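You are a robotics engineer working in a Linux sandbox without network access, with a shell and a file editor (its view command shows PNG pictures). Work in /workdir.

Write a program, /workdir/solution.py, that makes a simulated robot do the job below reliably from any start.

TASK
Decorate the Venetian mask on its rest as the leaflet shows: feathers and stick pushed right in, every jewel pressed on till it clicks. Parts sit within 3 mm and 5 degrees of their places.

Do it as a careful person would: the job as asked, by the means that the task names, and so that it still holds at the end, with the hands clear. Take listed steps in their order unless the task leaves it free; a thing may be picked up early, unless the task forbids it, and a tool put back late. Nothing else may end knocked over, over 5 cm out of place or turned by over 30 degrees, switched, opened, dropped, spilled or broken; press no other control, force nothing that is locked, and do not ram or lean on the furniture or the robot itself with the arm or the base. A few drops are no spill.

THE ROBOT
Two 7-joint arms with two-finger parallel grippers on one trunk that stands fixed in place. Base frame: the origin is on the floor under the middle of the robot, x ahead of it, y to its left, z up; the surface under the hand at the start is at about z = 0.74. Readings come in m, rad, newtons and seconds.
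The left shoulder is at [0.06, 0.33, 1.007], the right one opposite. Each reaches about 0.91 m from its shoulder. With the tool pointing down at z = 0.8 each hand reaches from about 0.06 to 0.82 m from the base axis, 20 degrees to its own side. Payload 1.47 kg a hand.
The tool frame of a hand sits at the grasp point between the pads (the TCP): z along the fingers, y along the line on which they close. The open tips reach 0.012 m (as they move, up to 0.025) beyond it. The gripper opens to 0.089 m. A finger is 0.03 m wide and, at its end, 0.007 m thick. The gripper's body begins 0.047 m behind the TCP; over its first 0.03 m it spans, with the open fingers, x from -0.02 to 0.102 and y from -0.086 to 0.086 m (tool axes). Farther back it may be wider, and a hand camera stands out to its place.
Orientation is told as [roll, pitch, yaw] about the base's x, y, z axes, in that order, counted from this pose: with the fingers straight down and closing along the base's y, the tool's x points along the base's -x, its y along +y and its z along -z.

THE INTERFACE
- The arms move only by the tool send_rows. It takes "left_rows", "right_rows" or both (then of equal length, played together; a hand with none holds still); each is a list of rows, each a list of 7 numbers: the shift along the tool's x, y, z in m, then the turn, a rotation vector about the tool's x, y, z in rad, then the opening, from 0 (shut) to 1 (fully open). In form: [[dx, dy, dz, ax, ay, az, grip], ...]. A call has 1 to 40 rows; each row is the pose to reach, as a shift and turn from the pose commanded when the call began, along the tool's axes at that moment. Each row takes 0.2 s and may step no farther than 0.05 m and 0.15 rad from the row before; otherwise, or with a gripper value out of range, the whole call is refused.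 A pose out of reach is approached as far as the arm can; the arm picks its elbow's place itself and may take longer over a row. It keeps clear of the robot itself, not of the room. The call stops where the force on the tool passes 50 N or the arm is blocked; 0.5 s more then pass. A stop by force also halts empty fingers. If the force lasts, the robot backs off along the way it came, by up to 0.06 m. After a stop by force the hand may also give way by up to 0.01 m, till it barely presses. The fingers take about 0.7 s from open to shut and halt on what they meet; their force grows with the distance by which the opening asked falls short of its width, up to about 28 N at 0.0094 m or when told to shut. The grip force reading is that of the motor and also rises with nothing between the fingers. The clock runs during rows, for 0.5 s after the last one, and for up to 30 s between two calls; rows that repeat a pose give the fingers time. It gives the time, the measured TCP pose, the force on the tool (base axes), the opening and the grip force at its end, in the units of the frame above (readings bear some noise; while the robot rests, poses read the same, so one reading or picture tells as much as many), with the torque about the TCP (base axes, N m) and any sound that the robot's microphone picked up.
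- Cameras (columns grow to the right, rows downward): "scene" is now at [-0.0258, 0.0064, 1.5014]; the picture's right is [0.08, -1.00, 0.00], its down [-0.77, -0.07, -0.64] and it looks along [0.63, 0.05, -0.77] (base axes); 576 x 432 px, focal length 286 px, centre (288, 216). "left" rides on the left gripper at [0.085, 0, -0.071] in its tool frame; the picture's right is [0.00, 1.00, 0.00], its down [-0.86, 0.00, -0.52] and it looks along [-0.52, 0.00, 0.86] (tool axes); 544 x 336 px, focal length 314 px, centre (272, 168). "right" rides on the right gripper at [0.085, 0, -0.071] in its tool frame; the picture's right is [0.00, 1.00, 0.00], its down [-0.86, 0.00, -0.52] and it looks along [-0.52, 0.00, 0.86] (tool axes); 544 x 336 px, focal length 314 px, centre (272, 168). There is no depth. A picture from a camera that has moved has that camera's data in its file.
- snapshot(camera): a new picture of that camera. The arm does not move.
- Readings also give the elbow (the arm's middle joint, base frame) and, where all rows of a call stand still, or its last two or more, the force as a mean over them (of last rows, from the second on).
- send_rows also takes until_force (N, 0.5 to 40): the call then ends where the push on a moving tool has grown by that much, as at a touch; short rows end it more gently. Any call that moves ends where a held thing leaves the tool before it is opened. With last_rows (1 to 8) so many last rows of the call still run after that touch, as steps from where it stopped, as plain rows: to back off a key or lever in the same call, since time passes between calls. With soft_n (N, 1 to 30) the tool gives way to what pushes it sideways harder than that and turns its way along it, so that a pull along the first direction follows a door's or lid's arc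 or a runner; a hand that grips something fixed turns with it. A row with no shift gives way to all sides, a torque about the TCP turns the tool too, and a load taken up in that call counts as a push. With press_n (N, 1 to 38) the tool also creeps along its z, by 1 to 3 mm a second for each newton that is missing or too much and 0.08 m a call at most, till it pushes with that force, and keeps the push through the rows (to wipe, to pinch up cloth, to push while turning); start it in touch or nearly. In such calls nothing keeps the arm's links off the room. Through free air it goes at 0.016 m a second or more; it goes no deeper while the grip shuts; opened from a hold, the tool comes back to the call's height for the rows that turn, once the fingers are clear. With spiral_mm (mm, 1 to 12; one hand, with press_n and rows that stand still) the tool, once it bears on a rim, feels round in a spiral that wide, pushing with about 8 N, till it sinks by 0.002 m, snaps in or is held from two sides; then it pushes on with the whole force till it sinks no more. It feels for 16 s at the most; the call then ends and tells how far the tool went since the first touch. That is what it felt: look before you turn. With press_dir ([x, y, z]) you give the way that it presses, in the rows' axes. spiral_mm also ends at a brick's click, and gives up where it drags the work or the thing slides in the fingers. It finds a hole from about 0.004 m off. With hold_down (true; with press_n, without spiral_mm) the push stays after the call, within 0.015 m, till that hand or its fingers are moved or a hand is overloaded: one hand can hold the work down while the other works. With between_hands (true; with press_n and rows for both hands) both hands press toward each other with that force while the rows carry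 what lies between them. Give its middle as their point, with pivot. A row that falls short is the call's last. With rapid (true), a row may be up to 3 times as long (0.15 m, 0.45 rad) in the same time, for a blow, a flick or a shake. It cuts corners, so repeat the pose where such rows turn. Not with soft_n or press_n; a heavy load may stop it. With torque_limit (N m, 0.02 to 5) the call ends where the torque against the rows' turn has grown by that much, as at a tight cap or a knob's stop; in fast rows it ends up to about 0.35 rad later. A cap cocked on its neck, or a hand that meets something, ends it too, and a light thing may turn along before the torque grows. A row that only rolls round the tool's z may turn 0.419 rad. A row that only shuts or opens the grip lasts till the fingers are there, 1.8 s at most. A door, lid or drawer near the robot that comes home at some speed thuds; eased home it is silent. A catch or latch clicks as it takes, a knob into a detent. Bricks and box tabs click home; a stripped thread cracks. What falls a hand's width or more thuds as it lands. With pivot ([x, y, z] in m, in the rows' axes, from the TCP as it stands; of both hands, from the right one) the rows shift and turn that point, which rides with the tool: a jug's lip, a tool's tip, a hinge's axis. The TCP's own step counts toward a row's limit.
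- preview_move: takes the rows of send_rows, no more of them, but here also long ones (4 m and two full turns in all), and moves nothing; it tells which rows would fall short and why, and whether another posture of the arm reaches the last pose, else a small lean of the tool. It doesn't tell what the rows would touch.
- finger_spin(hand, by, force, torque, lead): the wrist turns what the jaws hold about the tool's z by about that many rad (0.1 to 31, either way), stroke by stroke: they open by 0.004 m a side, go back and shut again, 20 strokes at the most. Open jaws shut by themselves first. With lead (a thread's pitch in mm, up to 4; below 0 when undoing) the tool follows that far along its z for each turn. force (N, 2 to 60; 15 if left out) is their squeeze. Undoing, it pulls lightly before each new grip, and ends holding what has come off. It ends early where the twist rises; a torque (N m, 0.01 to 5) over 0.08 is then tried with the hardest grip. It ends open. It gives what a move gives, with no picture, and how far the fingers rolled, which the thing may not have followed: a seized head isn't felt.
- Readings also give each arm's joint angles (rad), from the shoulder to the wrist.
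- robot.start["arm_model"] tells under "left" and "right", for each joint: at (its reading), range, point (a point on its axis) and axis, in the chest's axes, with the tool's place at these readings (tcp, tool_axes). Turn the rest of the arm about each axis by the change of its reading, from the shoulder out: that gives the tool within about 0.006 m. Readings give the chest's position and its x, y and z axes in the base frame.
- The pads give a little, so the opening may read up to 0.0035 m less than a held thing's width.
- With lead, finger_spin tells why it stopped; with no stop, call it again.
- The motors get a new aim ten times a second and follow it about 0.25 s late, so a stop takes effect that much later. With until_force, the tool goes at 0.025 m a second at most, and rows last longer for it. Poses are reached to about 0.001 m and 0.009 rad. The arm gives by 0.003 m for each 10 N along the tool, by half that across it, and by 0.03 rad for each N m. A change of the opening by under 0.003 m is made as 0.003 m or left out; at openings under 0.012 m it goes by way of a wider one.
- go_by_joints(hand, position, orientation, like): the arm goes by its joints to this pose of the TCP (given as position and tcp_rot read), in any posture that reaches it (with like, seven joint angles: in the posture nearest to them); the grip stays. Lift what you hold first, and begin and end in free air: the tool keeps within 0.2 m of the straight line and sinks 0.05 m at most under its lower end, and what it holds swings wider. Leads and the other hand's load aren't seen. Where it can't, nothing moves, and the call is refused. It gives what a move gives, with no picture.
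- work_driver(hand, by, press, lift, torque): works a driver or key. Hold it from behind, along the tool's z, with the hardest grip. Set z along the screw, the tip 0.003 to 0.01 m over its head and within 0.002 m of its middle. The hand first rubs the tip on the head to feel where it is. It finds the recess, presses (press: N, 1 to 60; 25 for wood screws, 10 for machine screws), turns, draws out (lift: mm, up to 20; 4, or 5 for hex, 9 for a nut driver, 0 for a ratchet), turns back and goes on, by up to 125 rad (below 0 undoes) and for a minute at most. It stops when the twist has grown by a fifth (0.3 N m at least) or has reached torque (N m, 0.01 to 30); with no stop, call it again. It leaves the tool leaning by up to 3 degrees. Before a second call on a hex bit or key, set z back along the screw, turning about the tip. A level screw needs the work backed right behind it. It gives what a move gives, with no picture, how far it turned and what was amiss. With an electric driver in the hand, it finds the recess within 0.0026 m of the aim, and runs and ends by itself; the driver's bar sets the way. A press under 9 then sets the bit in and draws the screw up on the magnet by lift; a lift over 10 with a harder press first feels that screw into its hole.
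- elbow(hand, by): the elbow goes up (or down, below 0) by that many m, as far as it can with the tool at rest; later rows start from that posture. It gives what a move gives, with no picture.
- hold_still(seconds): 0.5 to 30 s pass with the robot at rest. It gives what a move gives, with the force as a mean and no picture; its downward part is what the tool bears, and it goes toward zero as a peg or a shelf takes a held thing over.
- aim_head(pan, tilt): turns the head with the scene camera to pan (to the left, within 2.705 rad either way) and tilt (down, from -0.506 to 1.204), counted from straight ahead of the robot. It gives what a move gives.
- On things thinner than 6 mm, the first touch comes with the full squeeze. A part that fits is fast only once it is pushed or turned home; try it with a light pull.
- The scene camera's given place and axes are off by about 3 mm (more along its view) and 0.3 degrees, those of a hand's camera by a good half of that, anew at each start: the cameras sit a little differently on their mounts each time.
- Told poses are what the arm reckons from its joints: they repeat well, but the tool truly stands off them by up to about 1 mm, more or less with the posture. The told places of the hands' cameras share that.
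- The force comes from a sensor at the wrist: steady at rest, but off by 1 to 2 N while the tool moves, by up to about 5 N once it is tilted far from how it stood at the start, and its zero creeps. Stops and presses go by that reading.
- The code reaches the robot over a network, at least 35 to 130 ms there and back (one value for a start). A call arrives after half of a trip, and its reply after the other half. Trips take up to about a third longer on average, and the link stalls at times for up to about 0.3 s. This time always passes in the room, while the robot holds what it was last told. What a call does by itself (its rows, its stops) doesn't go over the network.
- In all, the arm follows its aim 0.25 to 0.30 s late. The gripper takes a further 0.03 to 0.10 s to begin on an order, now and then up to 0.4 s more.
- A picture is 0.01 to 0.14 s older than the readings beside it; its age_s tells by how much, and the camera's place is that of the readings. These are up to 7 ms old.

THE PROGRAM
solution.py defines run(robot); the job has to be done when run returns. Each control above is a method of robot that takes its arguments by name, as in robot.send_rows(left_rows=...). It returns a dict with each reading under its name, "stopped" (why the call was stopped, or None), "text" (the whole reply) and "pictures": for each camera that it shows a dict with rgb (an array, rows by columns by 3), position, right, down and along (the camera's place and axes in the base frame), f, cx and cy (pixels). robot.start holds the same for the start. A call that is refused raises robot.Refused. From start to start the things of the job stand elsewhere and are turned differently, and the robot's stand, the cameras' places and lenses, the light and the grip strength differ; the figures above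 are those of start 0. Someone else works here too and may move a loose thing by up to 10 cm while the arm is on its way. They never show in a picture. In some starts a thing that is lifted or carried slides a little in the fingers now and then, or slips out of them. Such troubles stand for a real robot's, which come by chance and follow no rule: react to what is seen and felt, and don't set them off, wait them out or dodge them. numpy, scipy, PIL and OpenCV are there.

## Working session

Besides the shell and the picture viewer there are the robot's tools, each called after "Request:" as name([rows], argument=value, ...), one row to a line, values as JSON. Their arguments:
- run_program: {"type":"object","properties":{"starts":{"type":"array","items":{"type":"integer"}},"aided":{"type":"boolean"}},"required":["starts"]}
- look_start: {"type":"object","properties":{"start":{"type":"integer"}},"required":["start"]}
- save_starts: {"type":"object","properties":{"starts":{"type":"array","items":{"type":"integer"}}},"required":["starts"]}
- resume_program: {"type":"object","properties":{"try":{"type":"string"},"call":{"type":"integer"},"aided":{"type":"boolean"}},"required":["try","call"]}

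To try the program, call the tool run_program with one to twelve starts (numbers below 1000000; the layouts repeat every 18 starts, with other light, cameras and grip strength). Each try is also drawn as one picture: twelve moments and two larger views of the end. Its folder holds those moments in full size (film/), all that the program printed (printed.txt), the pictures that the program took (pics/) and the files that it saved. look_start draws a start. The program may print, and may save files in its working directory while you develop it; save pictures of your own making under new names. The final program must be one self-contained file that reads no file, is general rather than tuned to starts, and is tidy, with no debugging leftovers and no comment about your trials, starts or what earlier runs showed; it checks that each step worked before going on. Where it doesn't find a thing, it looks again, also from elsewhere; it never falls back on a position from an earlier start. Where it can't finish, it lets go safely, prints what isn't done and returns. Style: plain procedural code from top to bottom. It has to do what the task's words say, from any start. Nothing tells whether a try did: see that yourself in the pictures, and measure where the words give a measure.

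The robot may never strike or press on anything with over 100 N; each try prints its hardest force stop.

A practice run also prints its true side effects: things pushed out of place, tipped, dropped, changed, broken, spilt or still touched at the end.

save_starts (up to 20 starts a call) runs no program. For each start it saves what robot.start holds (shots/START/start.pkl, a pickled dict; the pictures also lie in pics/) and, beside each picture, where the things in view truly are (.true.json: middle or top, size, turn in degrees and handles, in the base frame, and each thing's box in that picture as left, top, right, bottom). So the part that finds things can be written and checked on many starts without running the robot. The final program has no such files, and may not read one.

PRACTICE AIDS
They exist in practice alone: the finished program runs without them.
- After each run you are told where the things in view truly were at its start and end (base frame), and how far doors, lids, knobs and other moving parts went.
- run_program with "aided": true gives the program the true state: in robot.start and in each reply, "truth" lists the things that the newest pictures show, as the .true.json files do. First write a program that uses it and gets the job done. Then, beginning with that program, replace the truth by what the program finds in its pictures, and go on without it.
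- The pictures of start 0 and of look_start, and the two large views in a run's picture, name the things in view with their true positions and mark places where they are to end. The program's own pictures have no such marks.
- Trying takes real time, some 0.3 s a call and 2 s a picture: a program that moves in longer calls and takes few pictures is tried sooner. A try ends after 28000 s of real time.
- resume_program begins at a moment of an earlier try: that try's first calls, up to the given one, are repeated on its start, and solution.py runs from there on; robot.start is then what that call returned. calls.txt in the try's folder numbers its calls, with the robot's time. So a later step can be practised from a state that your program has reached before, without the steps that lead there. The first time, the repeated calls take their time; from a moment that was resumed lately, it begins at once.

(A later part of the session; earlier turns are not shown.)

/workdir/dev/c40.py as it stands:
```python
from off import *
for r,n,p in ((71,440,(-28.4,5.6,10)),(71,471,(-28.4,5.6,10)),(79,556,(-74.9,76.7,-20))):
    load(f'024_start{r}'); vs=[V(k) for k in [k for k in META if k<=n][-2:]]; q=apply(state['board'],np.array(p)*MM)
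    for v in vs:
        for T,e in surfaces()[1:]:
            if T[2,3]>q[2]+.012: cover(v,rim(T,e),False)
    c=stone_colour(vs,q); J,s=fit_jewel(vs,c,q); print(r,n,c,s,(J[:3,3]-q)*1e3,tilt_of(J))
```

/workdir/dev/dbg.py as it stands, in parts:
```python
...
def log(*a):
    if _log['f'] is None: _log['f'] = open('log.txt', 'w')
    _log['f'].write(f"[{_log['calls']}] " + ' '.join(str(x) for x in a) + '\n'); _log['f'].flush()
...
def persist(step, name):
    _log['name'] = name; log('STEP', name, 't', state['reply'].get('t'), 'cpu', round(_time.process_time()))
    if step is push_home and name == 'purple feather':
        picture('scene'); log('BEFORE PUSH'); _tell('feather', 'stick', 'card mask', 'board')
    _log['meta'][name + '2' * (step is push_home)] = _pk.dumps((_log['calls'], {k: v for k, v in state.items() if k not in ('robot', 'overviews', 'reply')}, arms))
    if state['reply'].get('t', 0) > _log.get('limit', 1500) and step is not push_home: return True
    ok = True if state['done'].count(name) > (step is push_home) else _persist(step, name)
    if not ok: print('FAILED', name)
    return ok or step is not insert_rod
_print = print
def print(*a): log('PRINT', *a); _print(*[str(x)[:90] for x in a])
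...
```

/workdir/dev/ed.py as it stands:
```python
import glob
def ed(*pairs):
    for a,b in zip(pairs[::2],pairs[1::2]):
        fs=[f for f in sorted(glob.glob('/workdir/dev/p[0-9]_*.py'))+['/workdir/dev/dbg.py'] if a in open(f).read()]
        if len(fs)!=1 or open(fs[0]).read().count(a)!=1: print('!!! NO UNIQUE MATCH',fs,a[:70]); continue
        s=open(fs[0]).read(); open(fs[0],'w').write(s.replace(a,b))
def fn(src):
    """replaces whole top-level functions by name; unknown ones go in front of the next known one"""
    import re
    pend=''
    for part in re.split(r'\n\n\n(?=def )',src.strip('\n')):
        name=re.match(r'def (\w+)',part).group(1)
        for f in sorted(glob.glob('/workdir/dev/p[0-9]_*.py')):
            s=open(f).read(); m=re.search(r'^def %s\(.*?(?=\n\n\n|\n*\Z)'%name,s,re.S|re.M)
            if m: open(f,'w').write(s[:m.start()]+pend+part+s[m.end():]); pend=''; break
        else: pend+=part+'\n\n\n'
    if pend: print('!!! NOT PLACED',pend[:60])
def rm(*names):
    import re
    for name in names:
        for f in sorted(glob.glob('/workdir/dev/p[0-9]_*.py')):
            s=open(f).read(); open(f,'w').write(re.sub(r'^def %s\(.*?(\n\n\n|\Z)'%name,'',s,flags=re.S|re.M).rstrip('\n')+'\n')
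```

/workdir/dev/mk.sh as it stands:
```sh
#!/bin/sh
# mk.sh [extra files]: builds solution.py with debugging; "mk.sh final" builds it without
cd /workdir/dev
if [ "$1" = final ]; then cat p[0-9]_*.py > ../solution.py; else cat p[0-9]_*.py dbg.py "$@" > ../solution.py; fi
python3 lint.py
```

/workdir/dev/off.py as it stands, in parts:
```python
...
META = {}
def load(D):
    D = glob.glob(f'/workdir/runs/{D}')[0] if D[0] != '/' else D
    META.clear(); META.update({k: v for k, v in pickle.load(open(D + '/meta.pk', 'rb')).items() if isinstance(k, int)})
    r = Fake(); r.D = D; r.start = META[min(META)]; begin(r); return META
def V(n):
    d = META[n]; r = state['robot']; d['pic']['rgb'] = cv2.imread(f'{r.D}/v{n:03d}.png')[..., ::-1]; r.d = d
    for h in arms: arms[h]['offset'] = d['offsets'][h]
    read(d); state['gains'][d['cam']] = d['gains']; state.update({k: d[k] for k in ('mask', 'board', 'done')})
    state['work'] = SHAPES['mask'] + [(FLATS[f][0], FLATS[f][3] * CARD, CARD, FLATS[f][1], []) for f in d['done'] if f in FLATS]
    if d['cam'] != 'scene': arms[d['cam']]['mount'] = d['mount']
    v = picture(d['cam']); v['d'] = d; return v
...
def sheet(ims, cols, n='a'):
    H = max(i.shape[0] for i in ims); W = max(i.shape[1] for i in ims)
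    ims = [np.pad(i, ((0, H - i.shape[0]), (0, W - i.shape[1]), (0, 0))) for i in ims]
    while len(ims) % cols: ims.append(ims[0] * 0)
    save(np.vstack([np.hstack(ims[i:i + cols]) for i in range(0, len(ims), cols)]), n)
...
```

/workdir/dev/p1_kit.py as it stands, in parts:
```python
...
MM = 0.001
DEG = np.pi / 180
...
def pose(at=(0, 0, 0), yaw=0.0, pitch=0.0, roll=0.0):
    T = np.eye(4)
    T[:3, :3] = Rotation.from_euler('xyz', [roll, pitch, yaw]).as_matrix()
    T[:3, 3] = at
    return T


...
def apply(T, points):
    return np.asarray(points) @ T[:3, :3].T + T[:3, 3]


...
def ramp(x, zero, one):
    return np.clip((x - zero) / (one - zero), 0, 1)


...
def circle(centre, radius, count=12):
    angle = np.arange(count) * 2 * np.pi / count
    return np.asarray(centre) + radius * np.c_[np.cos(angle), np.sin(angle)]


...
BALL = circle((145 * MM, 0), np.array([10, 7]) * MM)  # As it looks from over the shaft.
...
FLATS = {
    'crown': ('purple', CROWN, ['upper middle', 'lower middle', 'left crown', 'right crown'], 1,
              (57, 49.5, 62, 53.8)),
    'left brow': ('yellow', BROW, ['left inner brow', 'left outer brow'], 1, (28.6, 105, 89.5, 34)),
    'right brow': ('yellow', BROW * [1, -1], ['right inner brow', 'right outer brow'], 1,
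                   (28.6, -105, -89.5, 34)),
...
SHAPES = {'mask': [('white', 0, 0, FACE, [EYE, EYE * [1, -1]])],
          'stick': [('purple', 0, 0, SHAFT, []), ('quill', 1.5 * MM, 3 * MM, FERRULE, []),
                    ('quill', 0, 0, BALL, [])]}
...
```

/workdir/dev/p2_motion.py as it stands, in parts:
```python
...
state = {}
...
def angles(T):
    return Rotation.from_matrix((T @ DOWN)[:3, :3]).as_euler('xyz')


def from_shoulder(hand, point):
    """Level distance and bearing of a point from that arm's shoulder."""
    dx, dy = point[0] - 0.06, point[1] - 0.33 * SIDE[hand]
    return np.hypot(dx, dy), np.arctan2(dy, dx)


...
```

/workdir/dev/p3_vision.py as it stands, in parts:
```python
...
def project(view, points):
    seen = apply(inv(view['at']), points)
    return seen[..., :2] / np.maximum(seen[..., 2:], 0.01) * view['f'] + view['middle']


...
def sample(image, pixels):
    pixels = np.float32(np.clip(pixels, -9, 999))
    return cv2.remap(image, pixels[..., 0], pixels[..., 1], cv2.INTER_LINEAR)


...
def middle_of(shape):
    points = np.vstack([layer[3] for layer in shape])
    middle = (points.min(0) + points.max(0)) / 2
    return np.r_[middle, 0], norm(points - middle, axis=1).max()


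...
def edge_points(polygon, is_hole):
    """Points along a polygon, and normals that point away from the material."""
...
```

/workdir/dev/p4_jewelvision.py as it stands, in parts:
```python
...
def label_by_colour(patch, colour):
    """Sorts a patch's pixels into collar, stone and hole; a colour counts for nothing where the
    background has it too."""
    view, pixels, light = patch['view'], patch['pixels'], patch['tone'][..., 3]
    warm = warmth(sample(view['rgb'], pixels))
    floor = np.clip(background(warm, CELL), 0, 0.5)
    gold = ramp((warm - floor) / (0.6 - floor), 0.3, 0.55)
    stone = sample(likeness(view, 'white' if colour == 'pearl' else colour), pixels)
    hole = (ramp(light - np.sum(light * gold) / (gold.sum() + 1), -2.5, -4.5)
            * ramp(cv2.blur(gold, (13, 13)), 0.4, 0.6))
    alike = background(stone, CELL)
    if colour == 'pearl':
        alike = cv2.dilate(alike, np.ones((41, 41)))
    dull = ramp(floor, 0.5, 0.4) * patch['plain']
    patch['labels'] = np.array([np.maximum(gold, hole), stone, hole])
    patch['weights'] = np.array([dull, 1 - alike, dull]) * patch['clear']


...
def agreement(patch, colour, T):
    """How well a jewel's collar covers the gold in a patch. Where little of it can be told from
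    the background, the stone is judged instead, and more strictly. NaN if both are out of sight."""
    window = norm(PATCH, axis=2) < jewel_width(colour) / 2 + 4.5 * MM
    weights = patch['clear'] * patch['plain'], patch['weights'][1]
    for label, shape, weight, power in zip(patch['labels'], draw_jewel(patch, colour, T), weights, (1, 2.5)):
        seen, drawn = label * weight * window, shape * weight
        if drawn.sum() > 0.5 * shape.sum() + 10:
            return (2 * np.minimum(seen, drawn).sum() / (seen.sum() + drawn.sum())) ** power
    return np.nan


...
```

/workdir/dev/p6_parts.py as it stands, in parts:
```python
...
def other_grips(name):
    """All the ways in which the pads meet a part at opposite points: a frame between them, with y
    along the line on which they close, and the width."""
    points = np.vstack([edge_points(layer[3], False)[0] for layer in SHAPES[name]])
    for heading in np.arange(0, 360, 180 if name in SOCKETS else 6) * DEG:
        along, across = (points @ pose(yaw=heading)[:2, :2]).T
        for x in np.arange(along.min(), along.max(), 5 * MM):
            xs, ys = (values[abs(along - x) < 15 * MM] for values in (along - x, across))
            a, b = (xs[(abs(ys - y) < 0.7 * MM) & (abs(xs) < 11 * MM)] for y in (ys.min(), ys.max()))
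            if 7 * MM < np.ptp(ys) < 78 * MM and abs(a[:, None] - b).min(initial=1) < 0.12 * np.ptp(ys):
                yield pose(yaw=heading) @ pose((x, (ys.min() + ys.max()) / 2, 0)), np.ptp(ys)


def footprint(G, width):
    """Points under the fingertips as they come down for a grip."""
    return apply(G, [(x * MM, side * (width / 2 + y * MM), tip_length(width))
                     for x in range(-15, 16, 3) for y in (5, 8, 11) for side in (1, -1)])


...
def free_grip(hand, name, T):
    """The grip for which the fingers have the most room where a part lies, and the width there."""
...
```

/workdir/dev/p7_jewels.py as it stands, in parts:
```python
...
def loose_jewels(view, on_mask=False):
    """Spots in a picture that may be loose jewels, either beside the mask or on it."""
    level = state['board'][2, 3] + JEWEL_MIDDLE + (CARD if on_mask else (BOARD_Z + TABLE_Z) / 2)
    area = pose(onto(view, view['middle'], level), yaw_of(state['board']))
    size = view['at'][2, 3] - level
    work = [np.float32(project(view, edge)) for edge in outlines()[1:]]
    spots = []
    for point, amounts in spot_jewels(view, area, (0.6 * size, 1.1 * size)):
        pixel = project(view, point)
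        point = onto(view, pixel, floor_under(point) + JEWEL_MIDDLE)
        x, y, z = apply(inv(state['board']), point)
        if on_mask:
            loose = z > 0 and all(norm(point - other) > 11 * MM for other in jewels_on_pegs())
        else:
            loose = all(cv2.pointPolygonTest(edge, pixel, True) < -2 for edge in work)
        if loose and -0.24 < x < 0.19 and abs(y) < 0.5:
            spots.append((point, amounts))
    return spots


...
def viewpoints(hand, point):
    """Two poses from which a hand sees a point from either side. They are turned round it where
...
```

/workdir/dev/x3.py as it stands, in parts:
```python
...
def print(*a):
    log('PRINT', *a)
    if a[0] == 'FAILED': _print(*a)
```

View /workdir/pics/a.png

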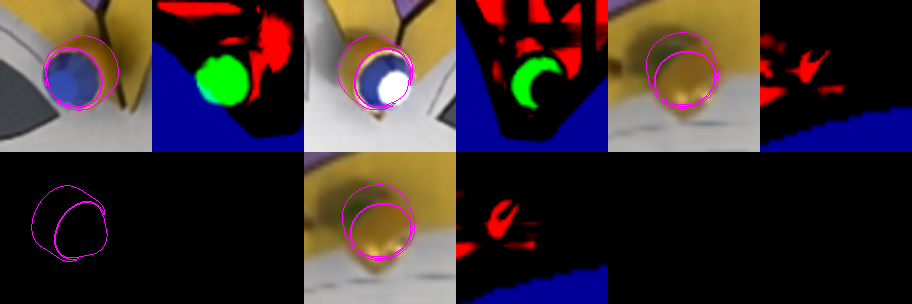

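```bash
cd /workdir/dev; cat > c42.py <<'E'
from ed import *
ed('''        alike = cv2.dilate(alike, np.ones((41, 41)))
''','''        alike = cv2.dilate(alike, np.ones((41, 41)))
    else:  # A facet that mirrors the lamp shows no colour.
        alike = np.maximum(alike, ramp(sample(view['rgb'], pixels).min(2), 170, 200))
''')
E
python3 c42.py; python3 c40.py; cat > c43.py <<'E'
from off import *
import off,re
ims=[]
for r,name,n in ((64,'orange feather',104),(75,'teal feather',119),(72,'stick',212),(79,'left frill',238),(63,'right brow',276),(88,'teal feather',188)):
    D=f'/workdir/runs/024_start{r}'; load(D)
    k=max(k for k in META if k<n and META[k]['where']=='overview'); v=V(k)
    for l in open(D+'/log.txt'):
        m=re.match(r'\[(\d+)\]   fit '+name+r' 1 [\d.]+ \(([^)]*)\)',l)
        if m and int(m[1])<k: x=np.array(m[2].split(),float)
    T=state['board']@pose(x[:3]*MM,*(x[3:]*DEG)[::-1]); off.overview=lambda *a: v
    state['bad grips']=[]; im=np.clip(v['rgb']*1.25,0,255).astype(np.uint8); t=time.time()
    for i,col in enumerate(((0,255,0),(0,0,255),(255,0,0))):
        G,w=free_grip(v['camera'],name,T); state['bad grips'].append(G)
        for p in project(v,footprint(G,w)): cv2.circle(im,tuple(np.int32(p)),1 if i==0 else 0,col,-1)
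    print(name,len(list(other_grips(name))),round(time.time()-t,1))
    c=np.int32(project(v,apply(T,middle_of(SHAPES[name])[0]))); ims.append(cv2.resize(cv2.getRectSubPix(im,(240,140),tuple(map(float,c))),None,fx=2,fy=2))
print({n:len(list(other_grips(n))) for n in FLATS})
sheet(ims,3)
E
python3 c43.py
```

```text
71 440 blue 0.45944458 [-0.24  0.09  1.23] 0.0
71 471 blue 0.4798416 [-0.14  0.28  1.22] 0.0
79 556 green 0.67728525 [-0.03 -0.01  1.09] 0.0
orange feather 40 0.1
teal feather 40 0.1
stick 58 0.1
left frill 204 0.3
right brow 58 0.3
teal feather 40 0.1
{'crown': 23, 'left brow': 58, 'right brow': 58, 'left frill': 204, 'right frill': 204, 'petal': 150}
```

View /workdir/pics/a.png

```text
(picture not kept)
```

```bash
cd /workdir/dev; cat > c44.py <<'E'
from ed import *
ed("""    points = np.vstack([edge_points(layer[3], False)[0] for layer in SHAPES[name]])
""","""    points = np.vstack([edge_points(edge, False)[0] for *_, edge, _ in SHAPES[name] if edge is not BALL])
""","(1, 2.5)","(1, 2)")
E
python3 c44.py; sed -i 's/^    c=np.int32(project/    rm=room_on_board(v)(onto(v,np.dstack(np.meshgrid(np.arange(544),np.arange(336))),state["board"][2,3]+BOARD_Z)); im[rm<.001,2]=255\n    c=np.int32(project/; s/fx=2,fy=2/fx=1.5,fy=1.5/' c43.py; python3 c43.py >/dev/null
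```

```text
(no output)
```

View /workdir/pics/a.png

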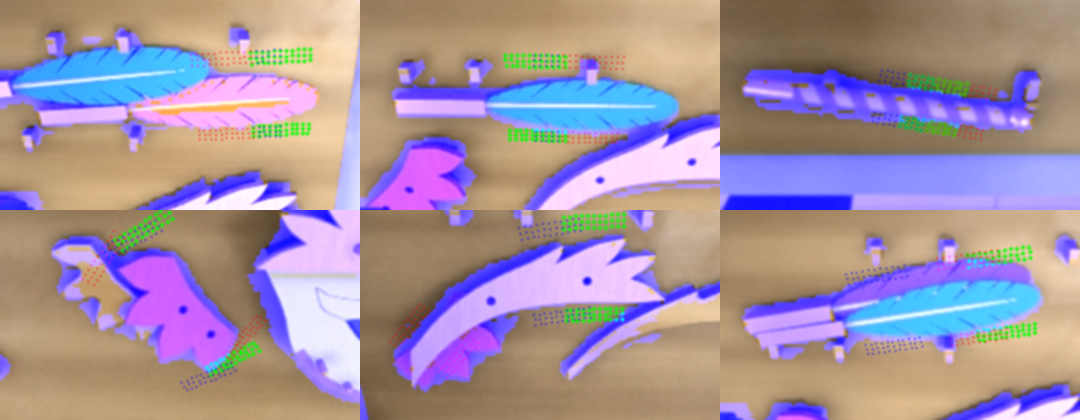

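```bash
cd /workdir/dev; cat > c45.py <<'E'
from ed import *
ed("abs(y) < 0.5:","abs(y) < 0.46:",
"    return ok or step is not insert_rod\n","    return ok or (step is set_jewel and 'dropped' in _log)\n","_log.get('limit', 1500)","_log.get('limit', 2200)")
E
python3 c45.py; ./mk.sh; python3 c29.py 2>&1 | tail -5
```

```text
1683 lines
                        ~~~^^^^^^^^^^^^^^^^^^^^
  File "/workdir/dev/p7_jewels.py", line 110, in worth
    failures = sum(np.cos(heading - h) > 0.9 and abs(ahead) <= abs(a) for h, a in state['bad grips'])
                                                                                  ~~~~~^^^^^^^^^^^^^
KeyError: 'bad grips'
```

```bash
cd /workdir/dev; cat c29.py
```

```text
from off import *
import off
load('022_start49'); pic=off.picture; Q=[]
def VV(n):
    off.picture=pic; v=V(n); off.picture=lambda h: dict(Q[0],clear=Q[0]['clear'].copy()); state.update({'safe z':state['board'][2,3]+.058,'hand':'left','attempt':1,'missed headings':[],'missed grips':0}); return v
def mv(hand,*t,opening=None,step=0,rest=0,**o):
    a=arms[hand]
    if t: a['at']=a['aim']=t[-1]
    if opening is not None: a['grip']=opening/WIDE; a['opening']=max(opening,W[0])
    if SHOW[0] and t: print('  mv',hand[0],np.r_[(inv(state['board'])@t[-1])[:3,3]*1e3,angles(t[-1])/DEG].round(0),*o.values())
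    return o.get('until_force',5)!=5
off.move=mv; off.park=lambda h:None; W=[.014]; SHOW=[0]
vs=[VV(318),VV(320)]; c,J=make_out_jewel(vs,apply(state['board'],(-.1557,.2819,-.02)))
Q[:]=[VV(299)]; print('spot',six(inv(state['board'])@free_spot('left')))
Q[:]=[vs[1]]; print(shift_jewel('left',c,J,vs)); SHOW[0]=1; turn_jewel('left',c,J,vs); SHOW[0]=0
for k,d in META.items():
    if k>300 and d['where'] in('overviews','set_jewel'):
        v=VV(k); pass
for k,d in META.items():
    if d['where']=='check_part' and d['name'] in SOCKETS:
        pass
load('022_start48'); Q[:]=[VV(166)]; SHOW[0]=1
drag_clear('right','right brow',state['board']@pose((-.0445,-.2391,-.0245),0,10.7*DEG,-8.2*DEG))
```

```bash
cd /workdir/dev; sed -i "s/'missed headings':\[\],'missed grips':0/'bad grips':[]/; s/^drag_clear(/W[0]=.034; off.take=lambda h,G,*a: (mv(h,G),G)[1]; t=time.time(); set_aside(/; s/SHOW\[0\]=1; turn_jewel/turn_jewel/" c29.py; cat >> c29.py <<'E'
print(time.time()-t)
for a in (0,2,4,6):
    state['attempt']=a
    for p in ((.231,.233,.75),(.21,.33,.75),(.35,.1,.75)): print(a,[(round(from_shoulder('left',T[:3,3])[0],3),round(angles(T)[2]/DEG)) for T in viewpoints('left',np.array(p))],end=' ')
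    print()
E
python3 c29.py 2>&1 | tail -22 | sed 's/np.float64//g'
```

```text
spot [-155.   20.  -26.    0.    0.   95.]
[0.33 0.33 0.76]
  mv r [-100.  -60.  182.    0.    0. -180.]
  mv r [ -60. -306.  146.    0.    0. -180.]
  mv r [ -15. -312.   58.  -12.    0.  -78.]
  mv r [ -15. -312.    1.  -12.    0.  -78.]
  mv r [ -15. -312.   11.  -12.    0.  -78.] 5
  mv r [ -15. -312.   58.  -12.    0.  -78.]
  mv r [-107. -183.   58.    0.    6. -138.]
  mv r [-107. -183.   17.    0.    6. -138.] 5
  mv r [-107. -183.   -7.    0.    6. -138.] 2.5
  mv r [-107. -183.   58.    0.    6. -138.]
0.3231842517852783
0 [((0.172), 150), ((0.171), 150)] 0 [((0.132), 180), ((0.132), 180)] 0 [((0.287), 180), ((0.395), 180)] 
2 [((0.288), -94), ((0.163), -94)] 2 [((0.241), -54), ((0.14), -54)] 2 [((0.282), -144), ((0.44), -144)] 
4 [((0.173), 150), ((0.17), 150)] 4 [((0.133), 180), ((0.131), 180)] 4 [((0.323), 150), ((0.347), 150)] 
6 [((0.174), 149), ((0.169), 149)] 6 [((0.134), 179), ((0.13), 179)] 6 [((0.298), 169), ((0.378), 169)] 
```

Request:
run_program(starts=[91,99,100,102,107,94,95,96,97,103,104,106])

```text
start 91: the program ran to its end; ended at 1067 s after 574 calls; force stops 0; side effects: none; picture: runs/025_start91/film.png
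truly, at the start (base frame, m): lilac crown middle [0.513, 0.26, 0.761], turned -90.0 degrees; pink petal middle [0.516, 0.128, 0.761], turned -90.0 degrees; left yellow brow middle [0.394, 0.265, 0.761], turned -90.0 degrees; left pink frill middle [0.416, 0.135, 0.761], turned -90.0 degrees; right yellow brow middle [0.378, -0.405, 0.761], turned -90.0 degrees; right pink frill middle [0.376, -0.275, 0.761], turned -90.0 degrees; purple feather middle [0.556, -0.348, 0.765], turned -180.0 degrees; orange feather middle [0.502, -0.405, 0.765], turned -180.0 degrees; teal feather middle [0.448, -0.348, 0.765], turned -180.0 degrees; gold stick middle [0.283, -0.381, 0.765], turned -180.0 degrees; red jewel middle [0.313, -0.008, 0.758], turned -90.0 degrees; white pearl stud middle [0.281, -0.112, 0.758], turned -178.0 degrees; green jewel middle [0.313, 0.037, 0.757], turned -90.0 degrees; blue jewel middle [0.313, 0.082, 0.757], turned -90.0 degrees; blue jewel middle [0.313, 0.127, 0.757], turned -90.0 degrees; card mask middle [0.427, -0.07, 0.774], turned -90.0 degrees
truly, at the end (base frame, m): lilac crown middle [0.47, -0.068, 0.779], turned -90.0 degrees; pink petal middle [0.454, -0.069, 0.783], turned -90.0 degrees; left yellow brow middle [0.431, -0.001, 0.779], turned -90.0 degrees; left pink frill middle [0.386, 0.031, 0.779], turned -90.0 degrees; right yellow brow middle [0.43, -0.136, 0.779], turned -90.0 degrees; right pink frill middle [0.385, -0.168, 0.779], turned -91.0 degrees; purple feather middle [0.528, 0.01, 0.763], turned -55.0 degrees; orange feather middle [0.552, -0.069, 0.763], turned -90.0 degrees; teal feather middle [0.529, -0.145, 0.763], turned -122.0 degrees; gold stick middle [0.323, -0.202, 0.762], turned 122.0 degrees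; folded teal t-shirt middle [0.563, -0.604, 0.771], turned -89.0 degrees; red tape gun middle [0.437, -0.836, 0.769], turned 10.0 degrees; folded teal t-shirt middle [0.573, -0.6, 0.75], turned -91.0 degrees
left outer brow: the jewel has been moved
The mask is decorated.

start 99: the program ran to its end; ended at 1445 s after 784 calls; force stops 0; side effects: none; picture: runs/025_start99/film.png
truly, at the start (base frame, m): lilac crown middle [0.563, 0.41, 0.761], turned -90.0 degrees; pink petal middle [0.566, 0.278, 0.761], turned -90.0 degrees; left yellow brow middle [0.444, 0.415, 0.761], turned -90.0 degrees; left pink frill middle [0.466, 0.285, 0.761], turned -90.0 degrees; right yellow brow middle [0.428, -0.255, 0.761], turned -90.0 degrees; right pink frill middle [0.426, -0.125, 0.761], turned -90.0 degrees; purple feather middle [0.606, -0.198, 0.765], turned 180.0 degrees; orange feather middle [0.552, -0.255, 0.765], turned 180.0 degrees; teal feather middle [0.498, -0.198, 0.765], turned 180.0 degrees; gold stick middle [0.333, -0.231, 0.765], turned -180.0 degrees; red jewel middle [0.336, 0.141, 0.758], turned -29.0 degrees; green jewel middle [0.365, 0.205, 0.757], turned -93.0 degrees; blue jewel middle [0.333, 0.246, 0.757], turned 11.0 degrees; blue jewel middle [0.375, 0.297, 0.757], turned -43.0 degrees; teal jewel middle [0.376, 0.374, 0.757], turned -49.0 degrees; card mask middle [0.477, 0.08, 0.774], turned -90.0 degrees
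truly, at the end (base frame, m): lilac crown middle [0.519, 0.081, 0.779], turned -90.0 degrees; pink petal middle [0.504, 0.081, 0.783], turned -92.0 degrees; left yellow brow middle [0.481, 0.148, 0.779], turned -90.0 degrees; left pink frill middle [0.435, 0.18, 0.779], turned -91.0 degrees; right yellow brow middle [0.481, 0.013, 0.779], turned -90.0 degrees; right pink frill middle [0.437, -0.019, 0.779], turned -90.0 degrees; purple feather middle [0.578, 0.159, 0.763], turned -55.0 degrees; orange feather middle [0.602, 0.08, 0.763], turned -91.0 degrees; teal feather middle [0.579, 0.003, 0.763], turned -124.0 degrees; gold stick middle [0.373, -0.053, 0.762], turned 122.0 degrees; blue jewel middle [0.501, -0.01, 0.788], turned 21.0 degrees; red tape gun middle [0.487, -0.686, 0.769], turned 10.0 degrees; brown carton left bottom flap middle [0.408, -0.86, 0.748], turned to 0.0 degrees (shut 90.0, open 0.0); brown carton front bottom flap middle [0.404, -0.895, 0.742], turned to 0.0 degrees (shut 90.0, open 0.0); brown carton left wall middle [0.493, -0.86, 0.748], turned to 2.0 degrees (shut 90.0, open 0.0); folded teal t-shirt middle [0.613, -0.455, 0.771], turned -89.0 degrees
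truly, parts that move: brown carton left bottom flap turns from 90 (shut) to 0 (open) degrees: 0 at the start, 0 to 0 on the way, 0 at the end; brown carton front bottom flap turns from 90 (shut) to 0 (open) degrees: 0 at the start, 0 to 0 on the way, 0 at the end; brown carton left wall turns from 90 (shut) to 0 (open) degrees: 2 at the start, 2 to 2 on the way, 2 at the end
left outer brow: its jewel was not found
left outer brow: the left arm fell short
left outer brow: the fingers came down on something
left outer brow: the fingers came down on something
left outer brow: it slipped out of the fingers
The mask is decorated.

start 100: the program ran to its end; ended at 1142 s after 630 calls; force stops 0; side effects: none; picture: runs/025_start100/film.png
truly, at the start (base frame, m): lilac crown middle [0.663, 0.26, 0.761], turned -90.0 degrees; pink petal middle [0.666, 0.128, 0.761], turned -90.0 degrees; left yellow brow middle [0.544, 0.265, 0.761], turned -90.0 degrees; left pink frill middle [0.566, 0.135, 0.761], turned -90.0 degrees; right yellow brow middle [0.528, -0.405, 0.761], turned -90.0 degrees; right pink frill middle [0.526, -0.275, 0.761], turned -90.0 degrees; purple feather middle [0.706, -0.348, 0.765], turned -180.0 degrees; orange feather middle [0.652, -0.405, 0.765], turned -180.0 degrees; teal feather middle [0.598, -0.348, 0.765], turned -180.0 degrees; gold stick middle [0.433, -0.381, 0.765], turned -180.0 degrees; red jewel middle [0.463, -0.008, 0.758], turned -90.0 degrees; white pearl stud middle [0.368, 0.211, 0.747], turned 100.0 degrees; green jewel middle [0.463, 0.037, 0.757], turned -90.0 degrees; green jewel middle [0.418, 0.037, 0.757], turned -90.0 degrees; blue jewel middle [0.463, 0.082, 0.757], turned -90.0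 degrees; blue jewel middle [0.402, 0.109, 0.757], turned -58.0 degrees
truly, at the end (base frame, m): lilac crown middle [0.619, -0.069, 0.779], turned -90.0 degrees; pink petal middle [0.605, -0.069, 0.783], turned -90.0 degrees; left yellow brow middle [0.58, -0.002, 0.779], turned -90.0 degrees; left pink frill middle [0.535, 0.03, 0.779], turned -89.0 degrees; right yellow brow middle [0.58, -0.137, 0.779], turned -90.0 degrees; right pink frill middle [0.535, -0.169, 0.779], turned -91.0 degrees; purple feather middle [0.677, 0.009, 0.763], turned -55.0 degrees; orange feather middle [0.702, -0.071, 0.763], turned -91.0 degrees; teal feather middle [0.678, -0.147, 0.763], turned -123.0 degrees; gold stick middle [0.474, -0.204, 0.762], turned 123.0 degrees; blue jewel middle [0.6, 0.021, 0.788], turned 177.0 degrees
left brow: it does not go over its pegs
The mask is decorated.

start 102: the program ran to its end; ended at 1710 s after 919 calls; force stops 0; side effects: none; picture: runs/025_start102/film.png
truly, at the start (base frame, m): lilac crown middle [0.613, 0.31, 0.761], turned -90.0 degrees; pink petal middle [0.616, 0.178, 0.761], turned -90.0 degrees; left yellow brow middle [0.494, 0.315, 0.761], turned -90.0 degrees; left pink frill middle [0.516, 0.185, 0.761], turned -90.0 degrees; right yellow brow middle [0.478, -0.355, 0.761], turned -90.0 degrees; right pink frill middle [0.476, -0.225, 0.761], turned -90.0 degrees; purple feather middle [0.656, -0.298, 0.765], turned -180.0 degrees; orange feather middle [0.602, -0.355, 0.765], turned -180.0 degrees; teal feather middle [0.548, -0.298, 0.765], turned -180.0 degrees; gold stick middle [0.383, -0.331, 0.765], turned -180.0 degrees; red jewel middle [0.391, 0.003, 0.758], turned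 121.0 degrees; green jewel middle [0.391, 0.09, 0.757], turned -14.0 degrees; blue jewel middle [0.413, 0.132, 0.757], turned -90.0 degrees; blue jewel middle [0.407, 0.164, 0.757], turned -57.0 degrees; teal jewel middle [0.415, 0.266, 0.757], turned 124.0 degrees; card mask middle [0.527, -0.02, 0.774], turned -90.0 degrees
truly, at the end (base frame, m): lilac crown middle [0.568, -0.019, 0.779], turned -90.0 degrees; pink petal middle [0.554, -0.02, 0.783], turned -90.0 degrees; left yellow brow middle [0.529, 0.047, 0.779], turned -89.0 degrees; left pink frill middle [0.485, 0.08, 0.779], turned -89.0 degrees; right yellow brow middle [0.529, -0.087, 0.779], turned -90.0 degrees; right pink frill middle [0.485, -0.119, 0.779], turned -90.0 degrees; purple feather middle [0.627, 0.059, 0.763], turned -55.0 degrees; orange feather middle [0.651, -0.021, 0.763], turned -91.0 degrees; teal feather middle [0.627, -0.098, 0.763], turned -124.0 degrees; gold stick middle [0.421, -0.153, 0.762], turned 122.0 degrees; blue jewel middle [0.549, 0.071, 0.788], turned -116.0 degrees; red tape gun middle [0.537, -0.786, 0.769], turned 10.0 degrees; folded teal t-shirt middle [0.663, -0.554, 0.771], turned -89.0 degrees
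teal feather: it slipped out of the fingers
right brow: it slipped out of the fingers
right brow: it slipped out of the fingers
right brow: the fingers came down on something
right brow: the fingers came down on something
right brow: it had to be laid on the bare board first
upper middle: its jewel was not found
upper middle: its jewel was not found
upper middle: the left arm fell short
lower middle: the jewel has been moved
right cheek: it slipped out of the fingers
right cheek: it slipped out of the fingers
The mask is decorated.

start 107: the program ran to its end; ended at 994 s after 532 calls; force stops 0; side effects: none; picture: runs/025_start107/film.png
truly, at the start (base frame, m): lilac crown middle [0.613, 0.36, 0.761], turned -90.0 degrees; pink petal middle [0.616, 0.228, 0.761], turned -90.0 degrees; left yellow brow middle [0.494, 0.365, 0.761], turned -90.0 degrees; left pink frill middle [0.516, 0.235, 0.761], turned -90.0 degrees; right yellow brow middle [0.478, -0.305, 0.761], turned -90.0 degrees; right pink frill middle [0.476, -0.175, 0.761], turned -90.0 degrees; purple feather middle [0.656, -0.248, 0.765], turned 180.0 degrees; orange feather middle [0.602, -0.305, 0.765], turned 180.0 degrees; teal feather middle [0.548, -0.248, 0.765], turned 180.0 degrees; gold stick middle [0.383, -0.281, 0.765], turned -180.0 degrees; red jewel middle [0.413, 0.092, 0.758], turned -90.0 degrees; green jewel middle [0.4, 0.143, 0.757], turned -16.0 degrees; card mask middle [0.527, 0.03, 0.774], turned -90.0 degrees; mask work board middle [0.508, 0.03, 0.758], turned -90.0 degrees
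truly, at the end (base frame, m): lilac crown middle [0.57, 0.03, 0.779], turned -90.0 degrees; pink petal middle [0.554, 0.03, 0.783], turned -90.0 degrees; left yellow brow middle [0.531, 0.097, 0.779], turned -89.0 degrees; left pink frill middle [0.486, 0.13, 0.779], turned -91.0 degrees; right yellow brow middle [0.531, -0.038, 0.779], turned -90.0 degrees; right pink frill middle [0.485, -0.069, 0.779], turned -91.0 degrees; purple feather middle [0.629, 0.108, 0.763], turned -57.0 degrees; orange feather middle [0.652, 0.03, 0.763], turned -91.0 degrees; teal feather middle [0.629, -0.047, 0.763], turned -123.0 degrees; gold stick middle [0.423, -0.102, 0.762], turned 122.0 degrees; red tape gun middle [0.537, -0.736, 0.769], turned 10.0 degrees; brown carton left bottom flap middle [0.458, -0.91, 0.748], turned to 0.0 degrees (shut 90.0, open 0.0); folded teal t-shirt middle [0.663, -0.505, 0.771], turned -89.0 degrees
truly, parts that move: brown carton left bottom flap turns from 90 (shut) to 0 (open) degrees: 0 at the start, 0 to 0 on the way, 0 at the end
The mask is decorated.

start 94: the program ran to its end; ended at 1067 s after 576 calls; force stops 0; side effects: none; picture: runs/025_start94/film.png
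truly, at the start (base frame, m): lilac crown middle [0.563, 0.41, 0.761], turned -90.0 degrees; pink petal middle [0.566, 0.278, 0.761], turned -90.0 degrees; left yellow brow middle [0.444, 0.415, 0.761], turned -90.0 degrees; left pink frill middle [0.466, 0.285, 0.761], turned -90.0 degrees; right yellow brow middle [0.428, -0.255, 0.761], turned -90.0 degrees; right pink frill middle [0.426, -0.125, 0.761], turned -90.0 degrees; purple feather middle [0.606, -0.198, 0.765], turned -180.0 degrees; orange feather middle [0.552, -0.255, 0.765], turned -180.0 degrees; teal feather middle [0.498, -0.198, 0.765], turned -180.0 degrees; gold stick middle [0.333, -0.231, 0.765], turned -180.0 degrees; red jewel middle [0.363, 0.142, 0.758], turned -90.0 degrees; card mask middle [0.477, 0.08, 0.774], turned -90.0 degrees; mask work board middle [0.458, 0.08, 0.758], turned -90.0 degrees
truly, at the end (base frame, m): lilac crown middle [0.519, 0.081, 0.779], turned -90.0 degrees; pink petal middle [0.504, 0.081, 0.783], turned -90.0 degrees; left yellow brow middle [0.48, 0.148, 0.779], turned -90.0 degrees; left pink frill middle [0.435, 0.18, 0.779], turned -88.0 degrees; right yellow brow middle [0.48, 0.013, 0.779], turned -90.0 degrees; right pink frill middle [0.435, -0.019, 0.779], turned -91.0 degrees; purple feather middle [0.577, 0.159, 0.763], turned -55.0 degrees; orange feather middle [0.602, 0.079, 0.763], turned -91.0 degrees; teal feather middle [0.577, 0.002, 0.763], turned -125.0 degrees; gold stick middle [0.373, -0.053, 0.762], turned 122.0 degrees; blue jewel middle [0.5, -0.011, 0.788], turned -30.0 degrees; red tape gun middle [0.487, -0.686, 0.769], turned 10.0 degrees; brown carton left bottom flap middle [0.408, -0.86, 0.748], turned to 0.0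 degrees (shut 90.0, open 0.0); brown carton front bottom flap middle [0.405, -0.895, 0.742], turned to 0.0 degrees (shut 90.0, open 0.0); brown carton left wall middle [0.493, -0.86, 0.748], turned to 2.0 degrees (shut 90.0, open 0.0); folded teal t-shirt middle [0.613, -0.454, 0.771], turned -89.0 degrees
truly, parts that move: brown carton left wall turns from 90 (shut) to 0 (open) degrees: 2 at the start, 2 to 2 on the way, 2 at the end; brown carton left bottom flap turns from 90 (shut) to 0 (open) degrees: 0 at the start, 0 to 0 on the way, 0 at the end; brown carton front bottom flap turns from 90 (shut) to 0 (open) degrees: 0 at the start, 0 to 0 on the way, 0 at the end
The mask is decorated.

start 95: the program ran to its end; ended at 1115 s after 588 calls; force stops 0; side effects: none; picture: runs/025_start95/film.png
truly, at the start (base frame, m): lilac crown middle [0.663, 0.36, 0.761], turned -90.0 degrees; pink petal middle [0.666, 0.228, 0.761], turned -90.0 degrees; left yellow brow middle [0.544, 0.365, 0.761], turned -90.0 degrees; left pink frill middle [0.566, 0.235, 0.761], turned -90.0 degrees; right yellow brow middle [0.528, -0.305, 0.761], turned -90.0 degrees; right pink frill middle [0.526, -0.175, 0.761], turned -90.0 degrees; purple feather middle [0.706, -0.248, 0.765], turned -180.0 degrees; orange feather middle [0.652, -0.305, 0.765], turned -180.0 degrees; teal feather middle [0.598, -0.248, 0.765], turned -180.0 degrees; gold stick middle [0.433, -0.281, 0.765], turned -180.0 degrees; red jewel middle [0.463, 0.092, 0.758], turned -90.0 degrees; white pearl stud middle [0.452, 0.315, 0.758], turned 90.0 degrees; green jewel middle [0.463, 0.137, 0.757], turned -90.0 degrees; green jewel middle [0.418, 0.137, 0.757],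 turned -90.0 degrees; blue jewel middle [0.463, 0.182, 0.757], turned -90.0 degrees; blue jewel middle [0.369, 0.177, 0.746], turned -32.0 degrees
truly, at the end (base frame, m): lilac crown middle [0.62, 0.031, 0.779], turned -90.0 degrees; pink petal middle [0.605, 0.031, 0.783], turned -90.0 degrees; left yellow brow middle [0.58, 0.098, 0.779], turned -90.0 degrees; left pink frill middle [0.535, 0.13, 0.779], turned -89.0 degrees; right yellow brow middle [0.581, -0.037, 0.779], turned -90.0 degrees; right pink frill middle [0.536, -0.069, 0.779], turned -91.0 degrees; purple feather middle [0.678, 0.109, 0.763], turned -55.0 degrees; orange feather middle [0.702, 0.031, 0.763], turned -89.0 degrees; teal feather middle [0.678, -0.047, 0.763], turned -123.0 degrees; gold stick middle [0.473, -0.102, 0.762], turned 122.0 degrees; red tape gun middle [0.587, -0.736, 0.769], turned 10.0 degrees
right brow: it does not lie flat on the mask
left cheek: the fingers came down on something
The mask is decorated.

start 96: the program ran to its end; ended at 985 s after 537 calls; force stops 0; side effects: none; picture: runs/025_start96/film.png
truly, at the start (base frame, m): lilac crown middle [0.613, 0.36, 0.761], turned -90.0 degrees; pink petal middle [0.616, 0.228, 0.761], turned -90.0 degrees; left yellow brow middle [0.494, 0.365, 0.761], turned -90.0 degrees; left pink frill middle [0.516, 0.235, 0.761], turned -90.0 degrees; right yellow brow middle [0.478, -0.305, 0.761], turned -90.0 degrees; right pink frill middle [0.476, -0.175, 0.761], turned -90.0 degrees; purple feather middle [0.656, -0.248, 0.765], turned -180.0 degrees; orange feather middle [0.602, -0.305, 0.765], turned -180.0 degrees; teal feather middle [0.548, -0.248, 0.765], turned -180.0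 degrees; gold stick middle [0.383, -0.281, 0.765], turned -180.0 degrees; red jewel middle [0.413, 0.092, 0.758], turned -90.0 degrees; green jewel middle [0.413, 0.137, 0.757], turned -90.0 degrees; blue jewel middle [0.413, 0.182, 0.757], turned -90.0 degrees; blue jewel middle [0.378, 0.174, 0.757], turned 86.0 degrees; blue jewel middle [0.395, 0.239, 0.757], turned 102.0 degrees; teal jewel middle [0.405, 0.374, 0.757], turned -69.0 degrees
truly, at the end (base frame, m): lilac crown middle [0.569, 0.031, 0.779], turned -90.0 degrees; pink petal middle [0.554, 0.031, 0.783], turned -90.0 degrees; left yellow brow middle [0.53, 0.099, 0.779], turned -90.0 degrees; left pink frill middle [0.485, 0.131, 0.779], turned -90.0 degrees; right yellow brow middle [0.53, -0.036, 0.779], turned -90.0 degrees; right pink frill middle [0.484, -0.068, 0.779], turned -91.0 degrees; purple feather middle [0.628, 0.109, 0.763], turned -56.0 degrees; orange feather middle [0.652, 0.031, 0.763], turned -90.0 degrees; teal feather middle [0.628, -0.047, 0.763], turned -124.0 degrees; gold stick middle [0.423, -0.103, 0.762], turned 123.0 degrees; red tape gun middle [0.537, -0.736, 0.769], turned 10.0 degrees; brown carton left bottom flap middle [0.458, -0.91, 0.748], turned to 0.0 degrees (shut 90.0, open 0.0); folded teal t-shirt middle [0.663, -0.504, 0.771], turned -89.0 degrees
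truly, parts that move: brown carton left bottom flap turns from 90 (shut) to 0 (open) degrees: 0 at the start, 0 to 0 on the way, 0 at the end
The mask is decorated.

start 97: the program ran to its end; ended at 974 s after 544 calls; force stops 0; side effects: none; picture: runs/025_start97/film.png
truly, at the start (base frame, m): lilac crown middle [0.663, 0.36, 0.761], turned -90.0 degrees; pink petal middle [0.666, 0.228, 0.761], turned -90.0 degrees; left yellow brow middle [0.544, 0.365, 0.761], turned -90.0 degrees; left pink frill middle [0.566, 0.235, 0.761], turned -90.0 degrees; right yellow brow middle [0.528, -0.305, 0.761], turned -90.0 degrees; right pink frill middle [0.526, -0.175, 0.761], turned -90.0 degrees; purple feather middle [0.706, -0.248, 0.765], turned -180.0 degrees; orange feather middle [0.652, -0.305, 0.765], turned -180.0 degrees; teal feather middle [0.598, -0.248, 0.765], turned -180.0 degrees; gold stick middle [0.433, -0.281, 0.765], turned -180.0 degrees; red jewel middle [0.446, 0.054, 0.758], turned -111.0 degrees; white pearl stud middle [0.375, -0.017, 0.747], turned 1.0 degrees; green jewel middle [0.463, 0.137, 0.757], turned -90.0 degrees; green jewel middle [0.39, 0.149, 0.757], turned 50.0 degrees; blue jewel middle [0.463, 0.182, 0.757], turned -90.0 degrees; blue jewel middle [0.375, 0.186, 0.746], turned 21.0 degrees
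truly, at the end (base frame, m): lilac crown middle [0.62, 0.031, 0.779], turned -90.0 degrees; pink petal middle [0.605, 0.031, 0.783], turned -90.0 degrees; left yellow brow middle [0.581, 0.099, 0.779], turned -90.0 degrees; left pink frill middle [0.536, 0.131, 0.779], turned -89.0 degrees; right yellow brow middle [0.58, -0.036, 0.779], turned -90.0 degrees; right pink frill middle [0.535, -0.069, 0.779], turned -91.0 degrees; purple feather middle [0.679, 0.109, 0.763], turned -56.0 degrees; orange feather middle [0.703, 0.03, 0.763], turned -91.0 degrees; teal feather middle [0.678, -0.048, 0.763], turned -124.0 degrees; gold stick middle [0.474, -0.103, 0.762], turned 122.0 degrees; red tape gun middle [0.587, -0.736, 0.769], turned 10.0 degrees
The mask is decorated.

start 103: the program ran to its end; ended at 1105 s after 594 calls; force stops 0; side effects: none; picture: runs/025_start103/film.png
truly, at the start (base frame, m): lilac crown middle [0.563, 0.41, 0.761], turned -90.0 degrees; pink petal middle [0.566, 0.278, 0.761], turned -90.0 degrees; left yellow brow middle [0.444, 0.415, 0.761], turned -90.0 degrees; left pink frill middle [0.466, 0.285, 0.761], turned -90.0 degrees; right yellow brow middle [0.428, -0.255, 0.761], turned -90.0 degrees; right pink frill middle [0.426, -0.125, 0.761], turned -90.0 degrees; purple feather middle [0.606, -0.198, 0.765], turned 180.0 degrees; orange feather middle [0.552, -0.255, 0.765], turned 180.0 degrees; teal feather middle [0.498, -0.198, 0.765], turned 180.0 degrees; gold stick middle [0.333, -0.231, 0.765], turned -180.0 degrees; red jewel middle [0.363, 0.142, 0.758], turned -90.0 degrees; green jewel middle [0.363, 0.187, 0.757], turned -90.0 degrees; blue jewel middle [0.363, 0.232, 0.757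], turned -90.0 degrees; blue jewel middle [0.399, 0.295, 0.757], turned 70.0 degrees; teal jewel middle [0.375, 0.341, 0.757], turned 146.0 degrees; card mask middle [0.477, 0.08, 0.774], turned -90.0 degrees
truly, at the end (base frame, m): lilac crown middle [0.52, 0.081, 0.779], turned -90.0 degrees; pink petal middle [0.505, 0.081, 0.783], turned -90.0 degrees; left yellow brow middle [0.481, 0.149, 0.779], turned -90.0 degrees; left pink frill middle [0.436, 0.18, 0.779], turned -89.0 degrees; right yellow brow middle [0.481, 0.014, 0.779], turned -90.0 degrees; right pink frill middle [0.435, -0.018, 0.779], turned -91.0 degrees; purple feather middle [0.579, 0.159, 0.763], turned -55.0 degrees; orange feather middle [0.603, 0.082, 0.763], turned -89.0 degrees; teal feather middle [0.579, 0.003, 0.763], turned -123.0 degrees; gold stick middle [0.374, -0.053, 0.762], turned 123.0 degrees; red jewel middle [0.496, 0.081, 0.793], turned -90.0 degrees; blue jewel middle [0.5, -0.01, 0.788], turned 134.0 degrees; red tape gun middle [0.487, -0.686, 0.769], turned 10.0 degrees; brown carton left bottom flap middle [0.408, -0.86, 0.748], turned to 0.0 degrees (shut 90.0, open 0.0); brown carton front bottom flap middle [0.404, -0.895, 0.742], turned to 0.0 degrees (shut 90.0, open 0.0); brown carton left wall middle [0.493, -0.86, 0.748], turned to 2.0 degrees (shut 90.0, open 0.0)
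truly, parts that move: brown carton left bottom flap turns from 90 (shut) to 0 (open) degrees: 0 at the start, 0 to 0 on the way, 0 at the end; brown carton front bottom flap turns from 90 (shut) to 0 (open) degrees: 0 at the start, 0 to 0 on the way, 0 at the end; brown carton left wall turns from 90 (shut) to 0 (open) degrees: 2 at the start, 2 to 2 on the way, 2 at the end
right brow: it does not lie flat on the mask
The mask is decorated.

start 104: the program ran to its end; ended at 969 s after 550 calls; force stops 0; side effects: none; picture: runs/025_start104/film.png
truly, at the start (base frame, m): lilac crown middle [0.563, 0.41, 0.761], turned -90.0 degrees; pink petal middle [0.566, 0.278, 0.761], turned -90.0 degrees; left yellow brow middle [0.444, 0.415, 0.761], turned -90.0 degrees; left pink frill middle [0.466, 0.285, 0.761], turned -90.0 degrees; right yellow brow middle [0.428, -0.255, 0.761], turned -90.0 degrees; right pink frill middle [0.426, -0.125, 0.761], turned -90.0 degrees; purple feather middle [0.606, -0.198, 0.765], turned -180.0 degrees; orange feather middle [0.552, -0.255, 0.765], turned -180.0 degrees; teal feather middle [0.498, -0.198, 0.765], turned -180.0 degrees; gold stick middle [0.333, -0.231, 0.765], turned -180.0 degrees; red jewel middle [0.343, 0.13, 0.758], turned 126.0 degrees; green jewel middle [0.363, 0.187, 0.757], turned -90.0 degrees; green jewel middle [0.318, 0.187, 0.757], turned -90.0 degrees; blue jewel middle [0.363, 0.232, 0.757], turned -90.0 degrees; blue jewel middle [0.377, 0.311, 0.757], turned -96.0 degrees; teal jewel middle [0.367, 0.384, 0.757], turned 9.0 degrees
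truly, at the end (base frame, m): lilac crown middle [0.519, 0.08, 0.779], turned -90.0 degrees; pink petal middle [0.504, 0.08, 0.783], turned -90.0 degrees; left yellow brow middle [0.48, 0.148, 0.779], turned -90.0 degrees; left pink frill middle [0.435, 0.18, 0.779], turned -89.0 degrees; right yellow brow middle [0.48, 0.013, 0.779], turned -90.0 degrees; right pink frill middle [0.436, -0.02, 0.779], turned -90.0 degrees; purple feather middle [0.578, 0.158, 0.763], turned -56.0 degrees; orange feather middle [0.602, 0.079, 0.763], turned -91.0 degrees; teal feather middle [0.578, 0.002, 0.763], turned -125.0 degrees; gold stick middle [0.373, -0.052, 0.762], turned 121.0 degrees; blue jewel middle [0.5, -0.011, 0.788], turned -26.0 degrees; red tape gun middle [0.487, -0.686, 0.769], turned 10.0 degrees; brown carton left bottom flap middle [0.408, -0.86, 0.748], turned to 0.0 degrees (shut 90.0, open 0.0); brown carton front bottom flap middle [0.405, -0.895, 0.742], turned to 0.0 degrees (shut 90.0, open 0.0); brown carton left wall middle [0.493, -0.86, 0.748], turned to 2.0 degrees (shut 90.0, open 0.0); folded teal t-shirt middle [0.613, -0.454, 0.771], turned -89.0 degrees
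truly, parts that move: brown carton left bottom flap turns from 90 (shut) to 0 (open) degrees: 0 at the start, 0 to 0 on the way, 0 at the end; brown carton front bottom flap turns from 90 (shut) to 0 (open) degrees: 0 at the start, 0 to 0 on the way, 0 at the end; brown carton left wall turns from 90 (shut) to 0 (open) degrees: 2 at the start, 2 to 2 on the way, 2 at the end
The mask is decorated.

start 106: the program ran to its end; ended at 954 s after 525 calls; force stops 0; side effects: none; picture: runs/025_start106/film.png
truly, at the start (base frame, m): lilac crown middle [0.513, 0.26, 0.761], turned -90.0 degrees; pink petal middle [0.516, 0.128, 0.761], turned -90.0 degrees; left yellow brow middle [0.394, 0.265, 0.761], turned -90.0 degrees; left pink frill middle [0.416, 0.135, 0.761], turned -90.0 degrees; right yellow brow middle [0.378, -0.405, 0.761], turned -90.0 degrees; right pink frill middle [0.376, -0.275, 0.761], turned -90.0 degrees; purple feather middle [0.556, -0.348, 0.765], turned -180.0 degrees; orange feather middle [0.502, -0.405, 0.765], turned -180.0 degrees; teal feather middle [0.448, -0.348, 0.765], turned -180.0 degrees; gold stick middle [0.283, -0.381, 0.765], turned -180.0 degrees; red jewel middle [0.313, -0.008, 0.758], turned -90.0 degrees; green jewel middle [0.313, 0.037, 0.757], turned -90.0 degrees; blue jewel middle [0.313, 0.082, 0.757], turned -90.0 degrees; teal jewel middle [0.346, 0.163, 0.757], turned -91.0 degrees; card mask middle [0.427, -0.07, 0.774], turned -90.0 degrees; mask work board middle [0.408, -0.07, 0.758], turned -90.0 degrees
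truly, at the end (base frame, m): lilac crown middle [0.469, -0.069, 0.779], turned -90.0 degrees; pink petal middle [0.454, -0.069, 0.783], turned -90.0 degrees; left yellow brow middle [0.43, -0.002, 0.779], turned -89.0 degrees; left pink frill middle [0.385, 0.03, 0.779], turned -89.0 degrees; right yellow brow middle [0.43, -0.136, 0.779], turned -90.0 degrees; right pink frill middle [0.385, -0.169, 0.779], turned -91.0 degrees; purple feather middle [0.527, 0.009, 0.763], turned -55.0 degrees; orange feather middle [0.552, -0.07, 0.763], turned -90.0 degrees; teal feather middle [0.527, -0.148, 0.763], turned -125.0 degrees; gold stick middle [0.322, -0.202, 0.762], turned 122.0 degrees; blue jewel middle [0.449, 0.022, 0.788], turned 14.0 degrees; folded teal t-shirt middle [0.563, -0.604, 0.771], turned -89.0 degrees; red tape gun middle [0.437, -0.836, 0.769], turned 10.0 degrees; folded teal t-shirt middle [0.573, -0.6, 0.75], turned -91.0 degrees
upper middle: the left arm fell short
The mask is decorated.
```

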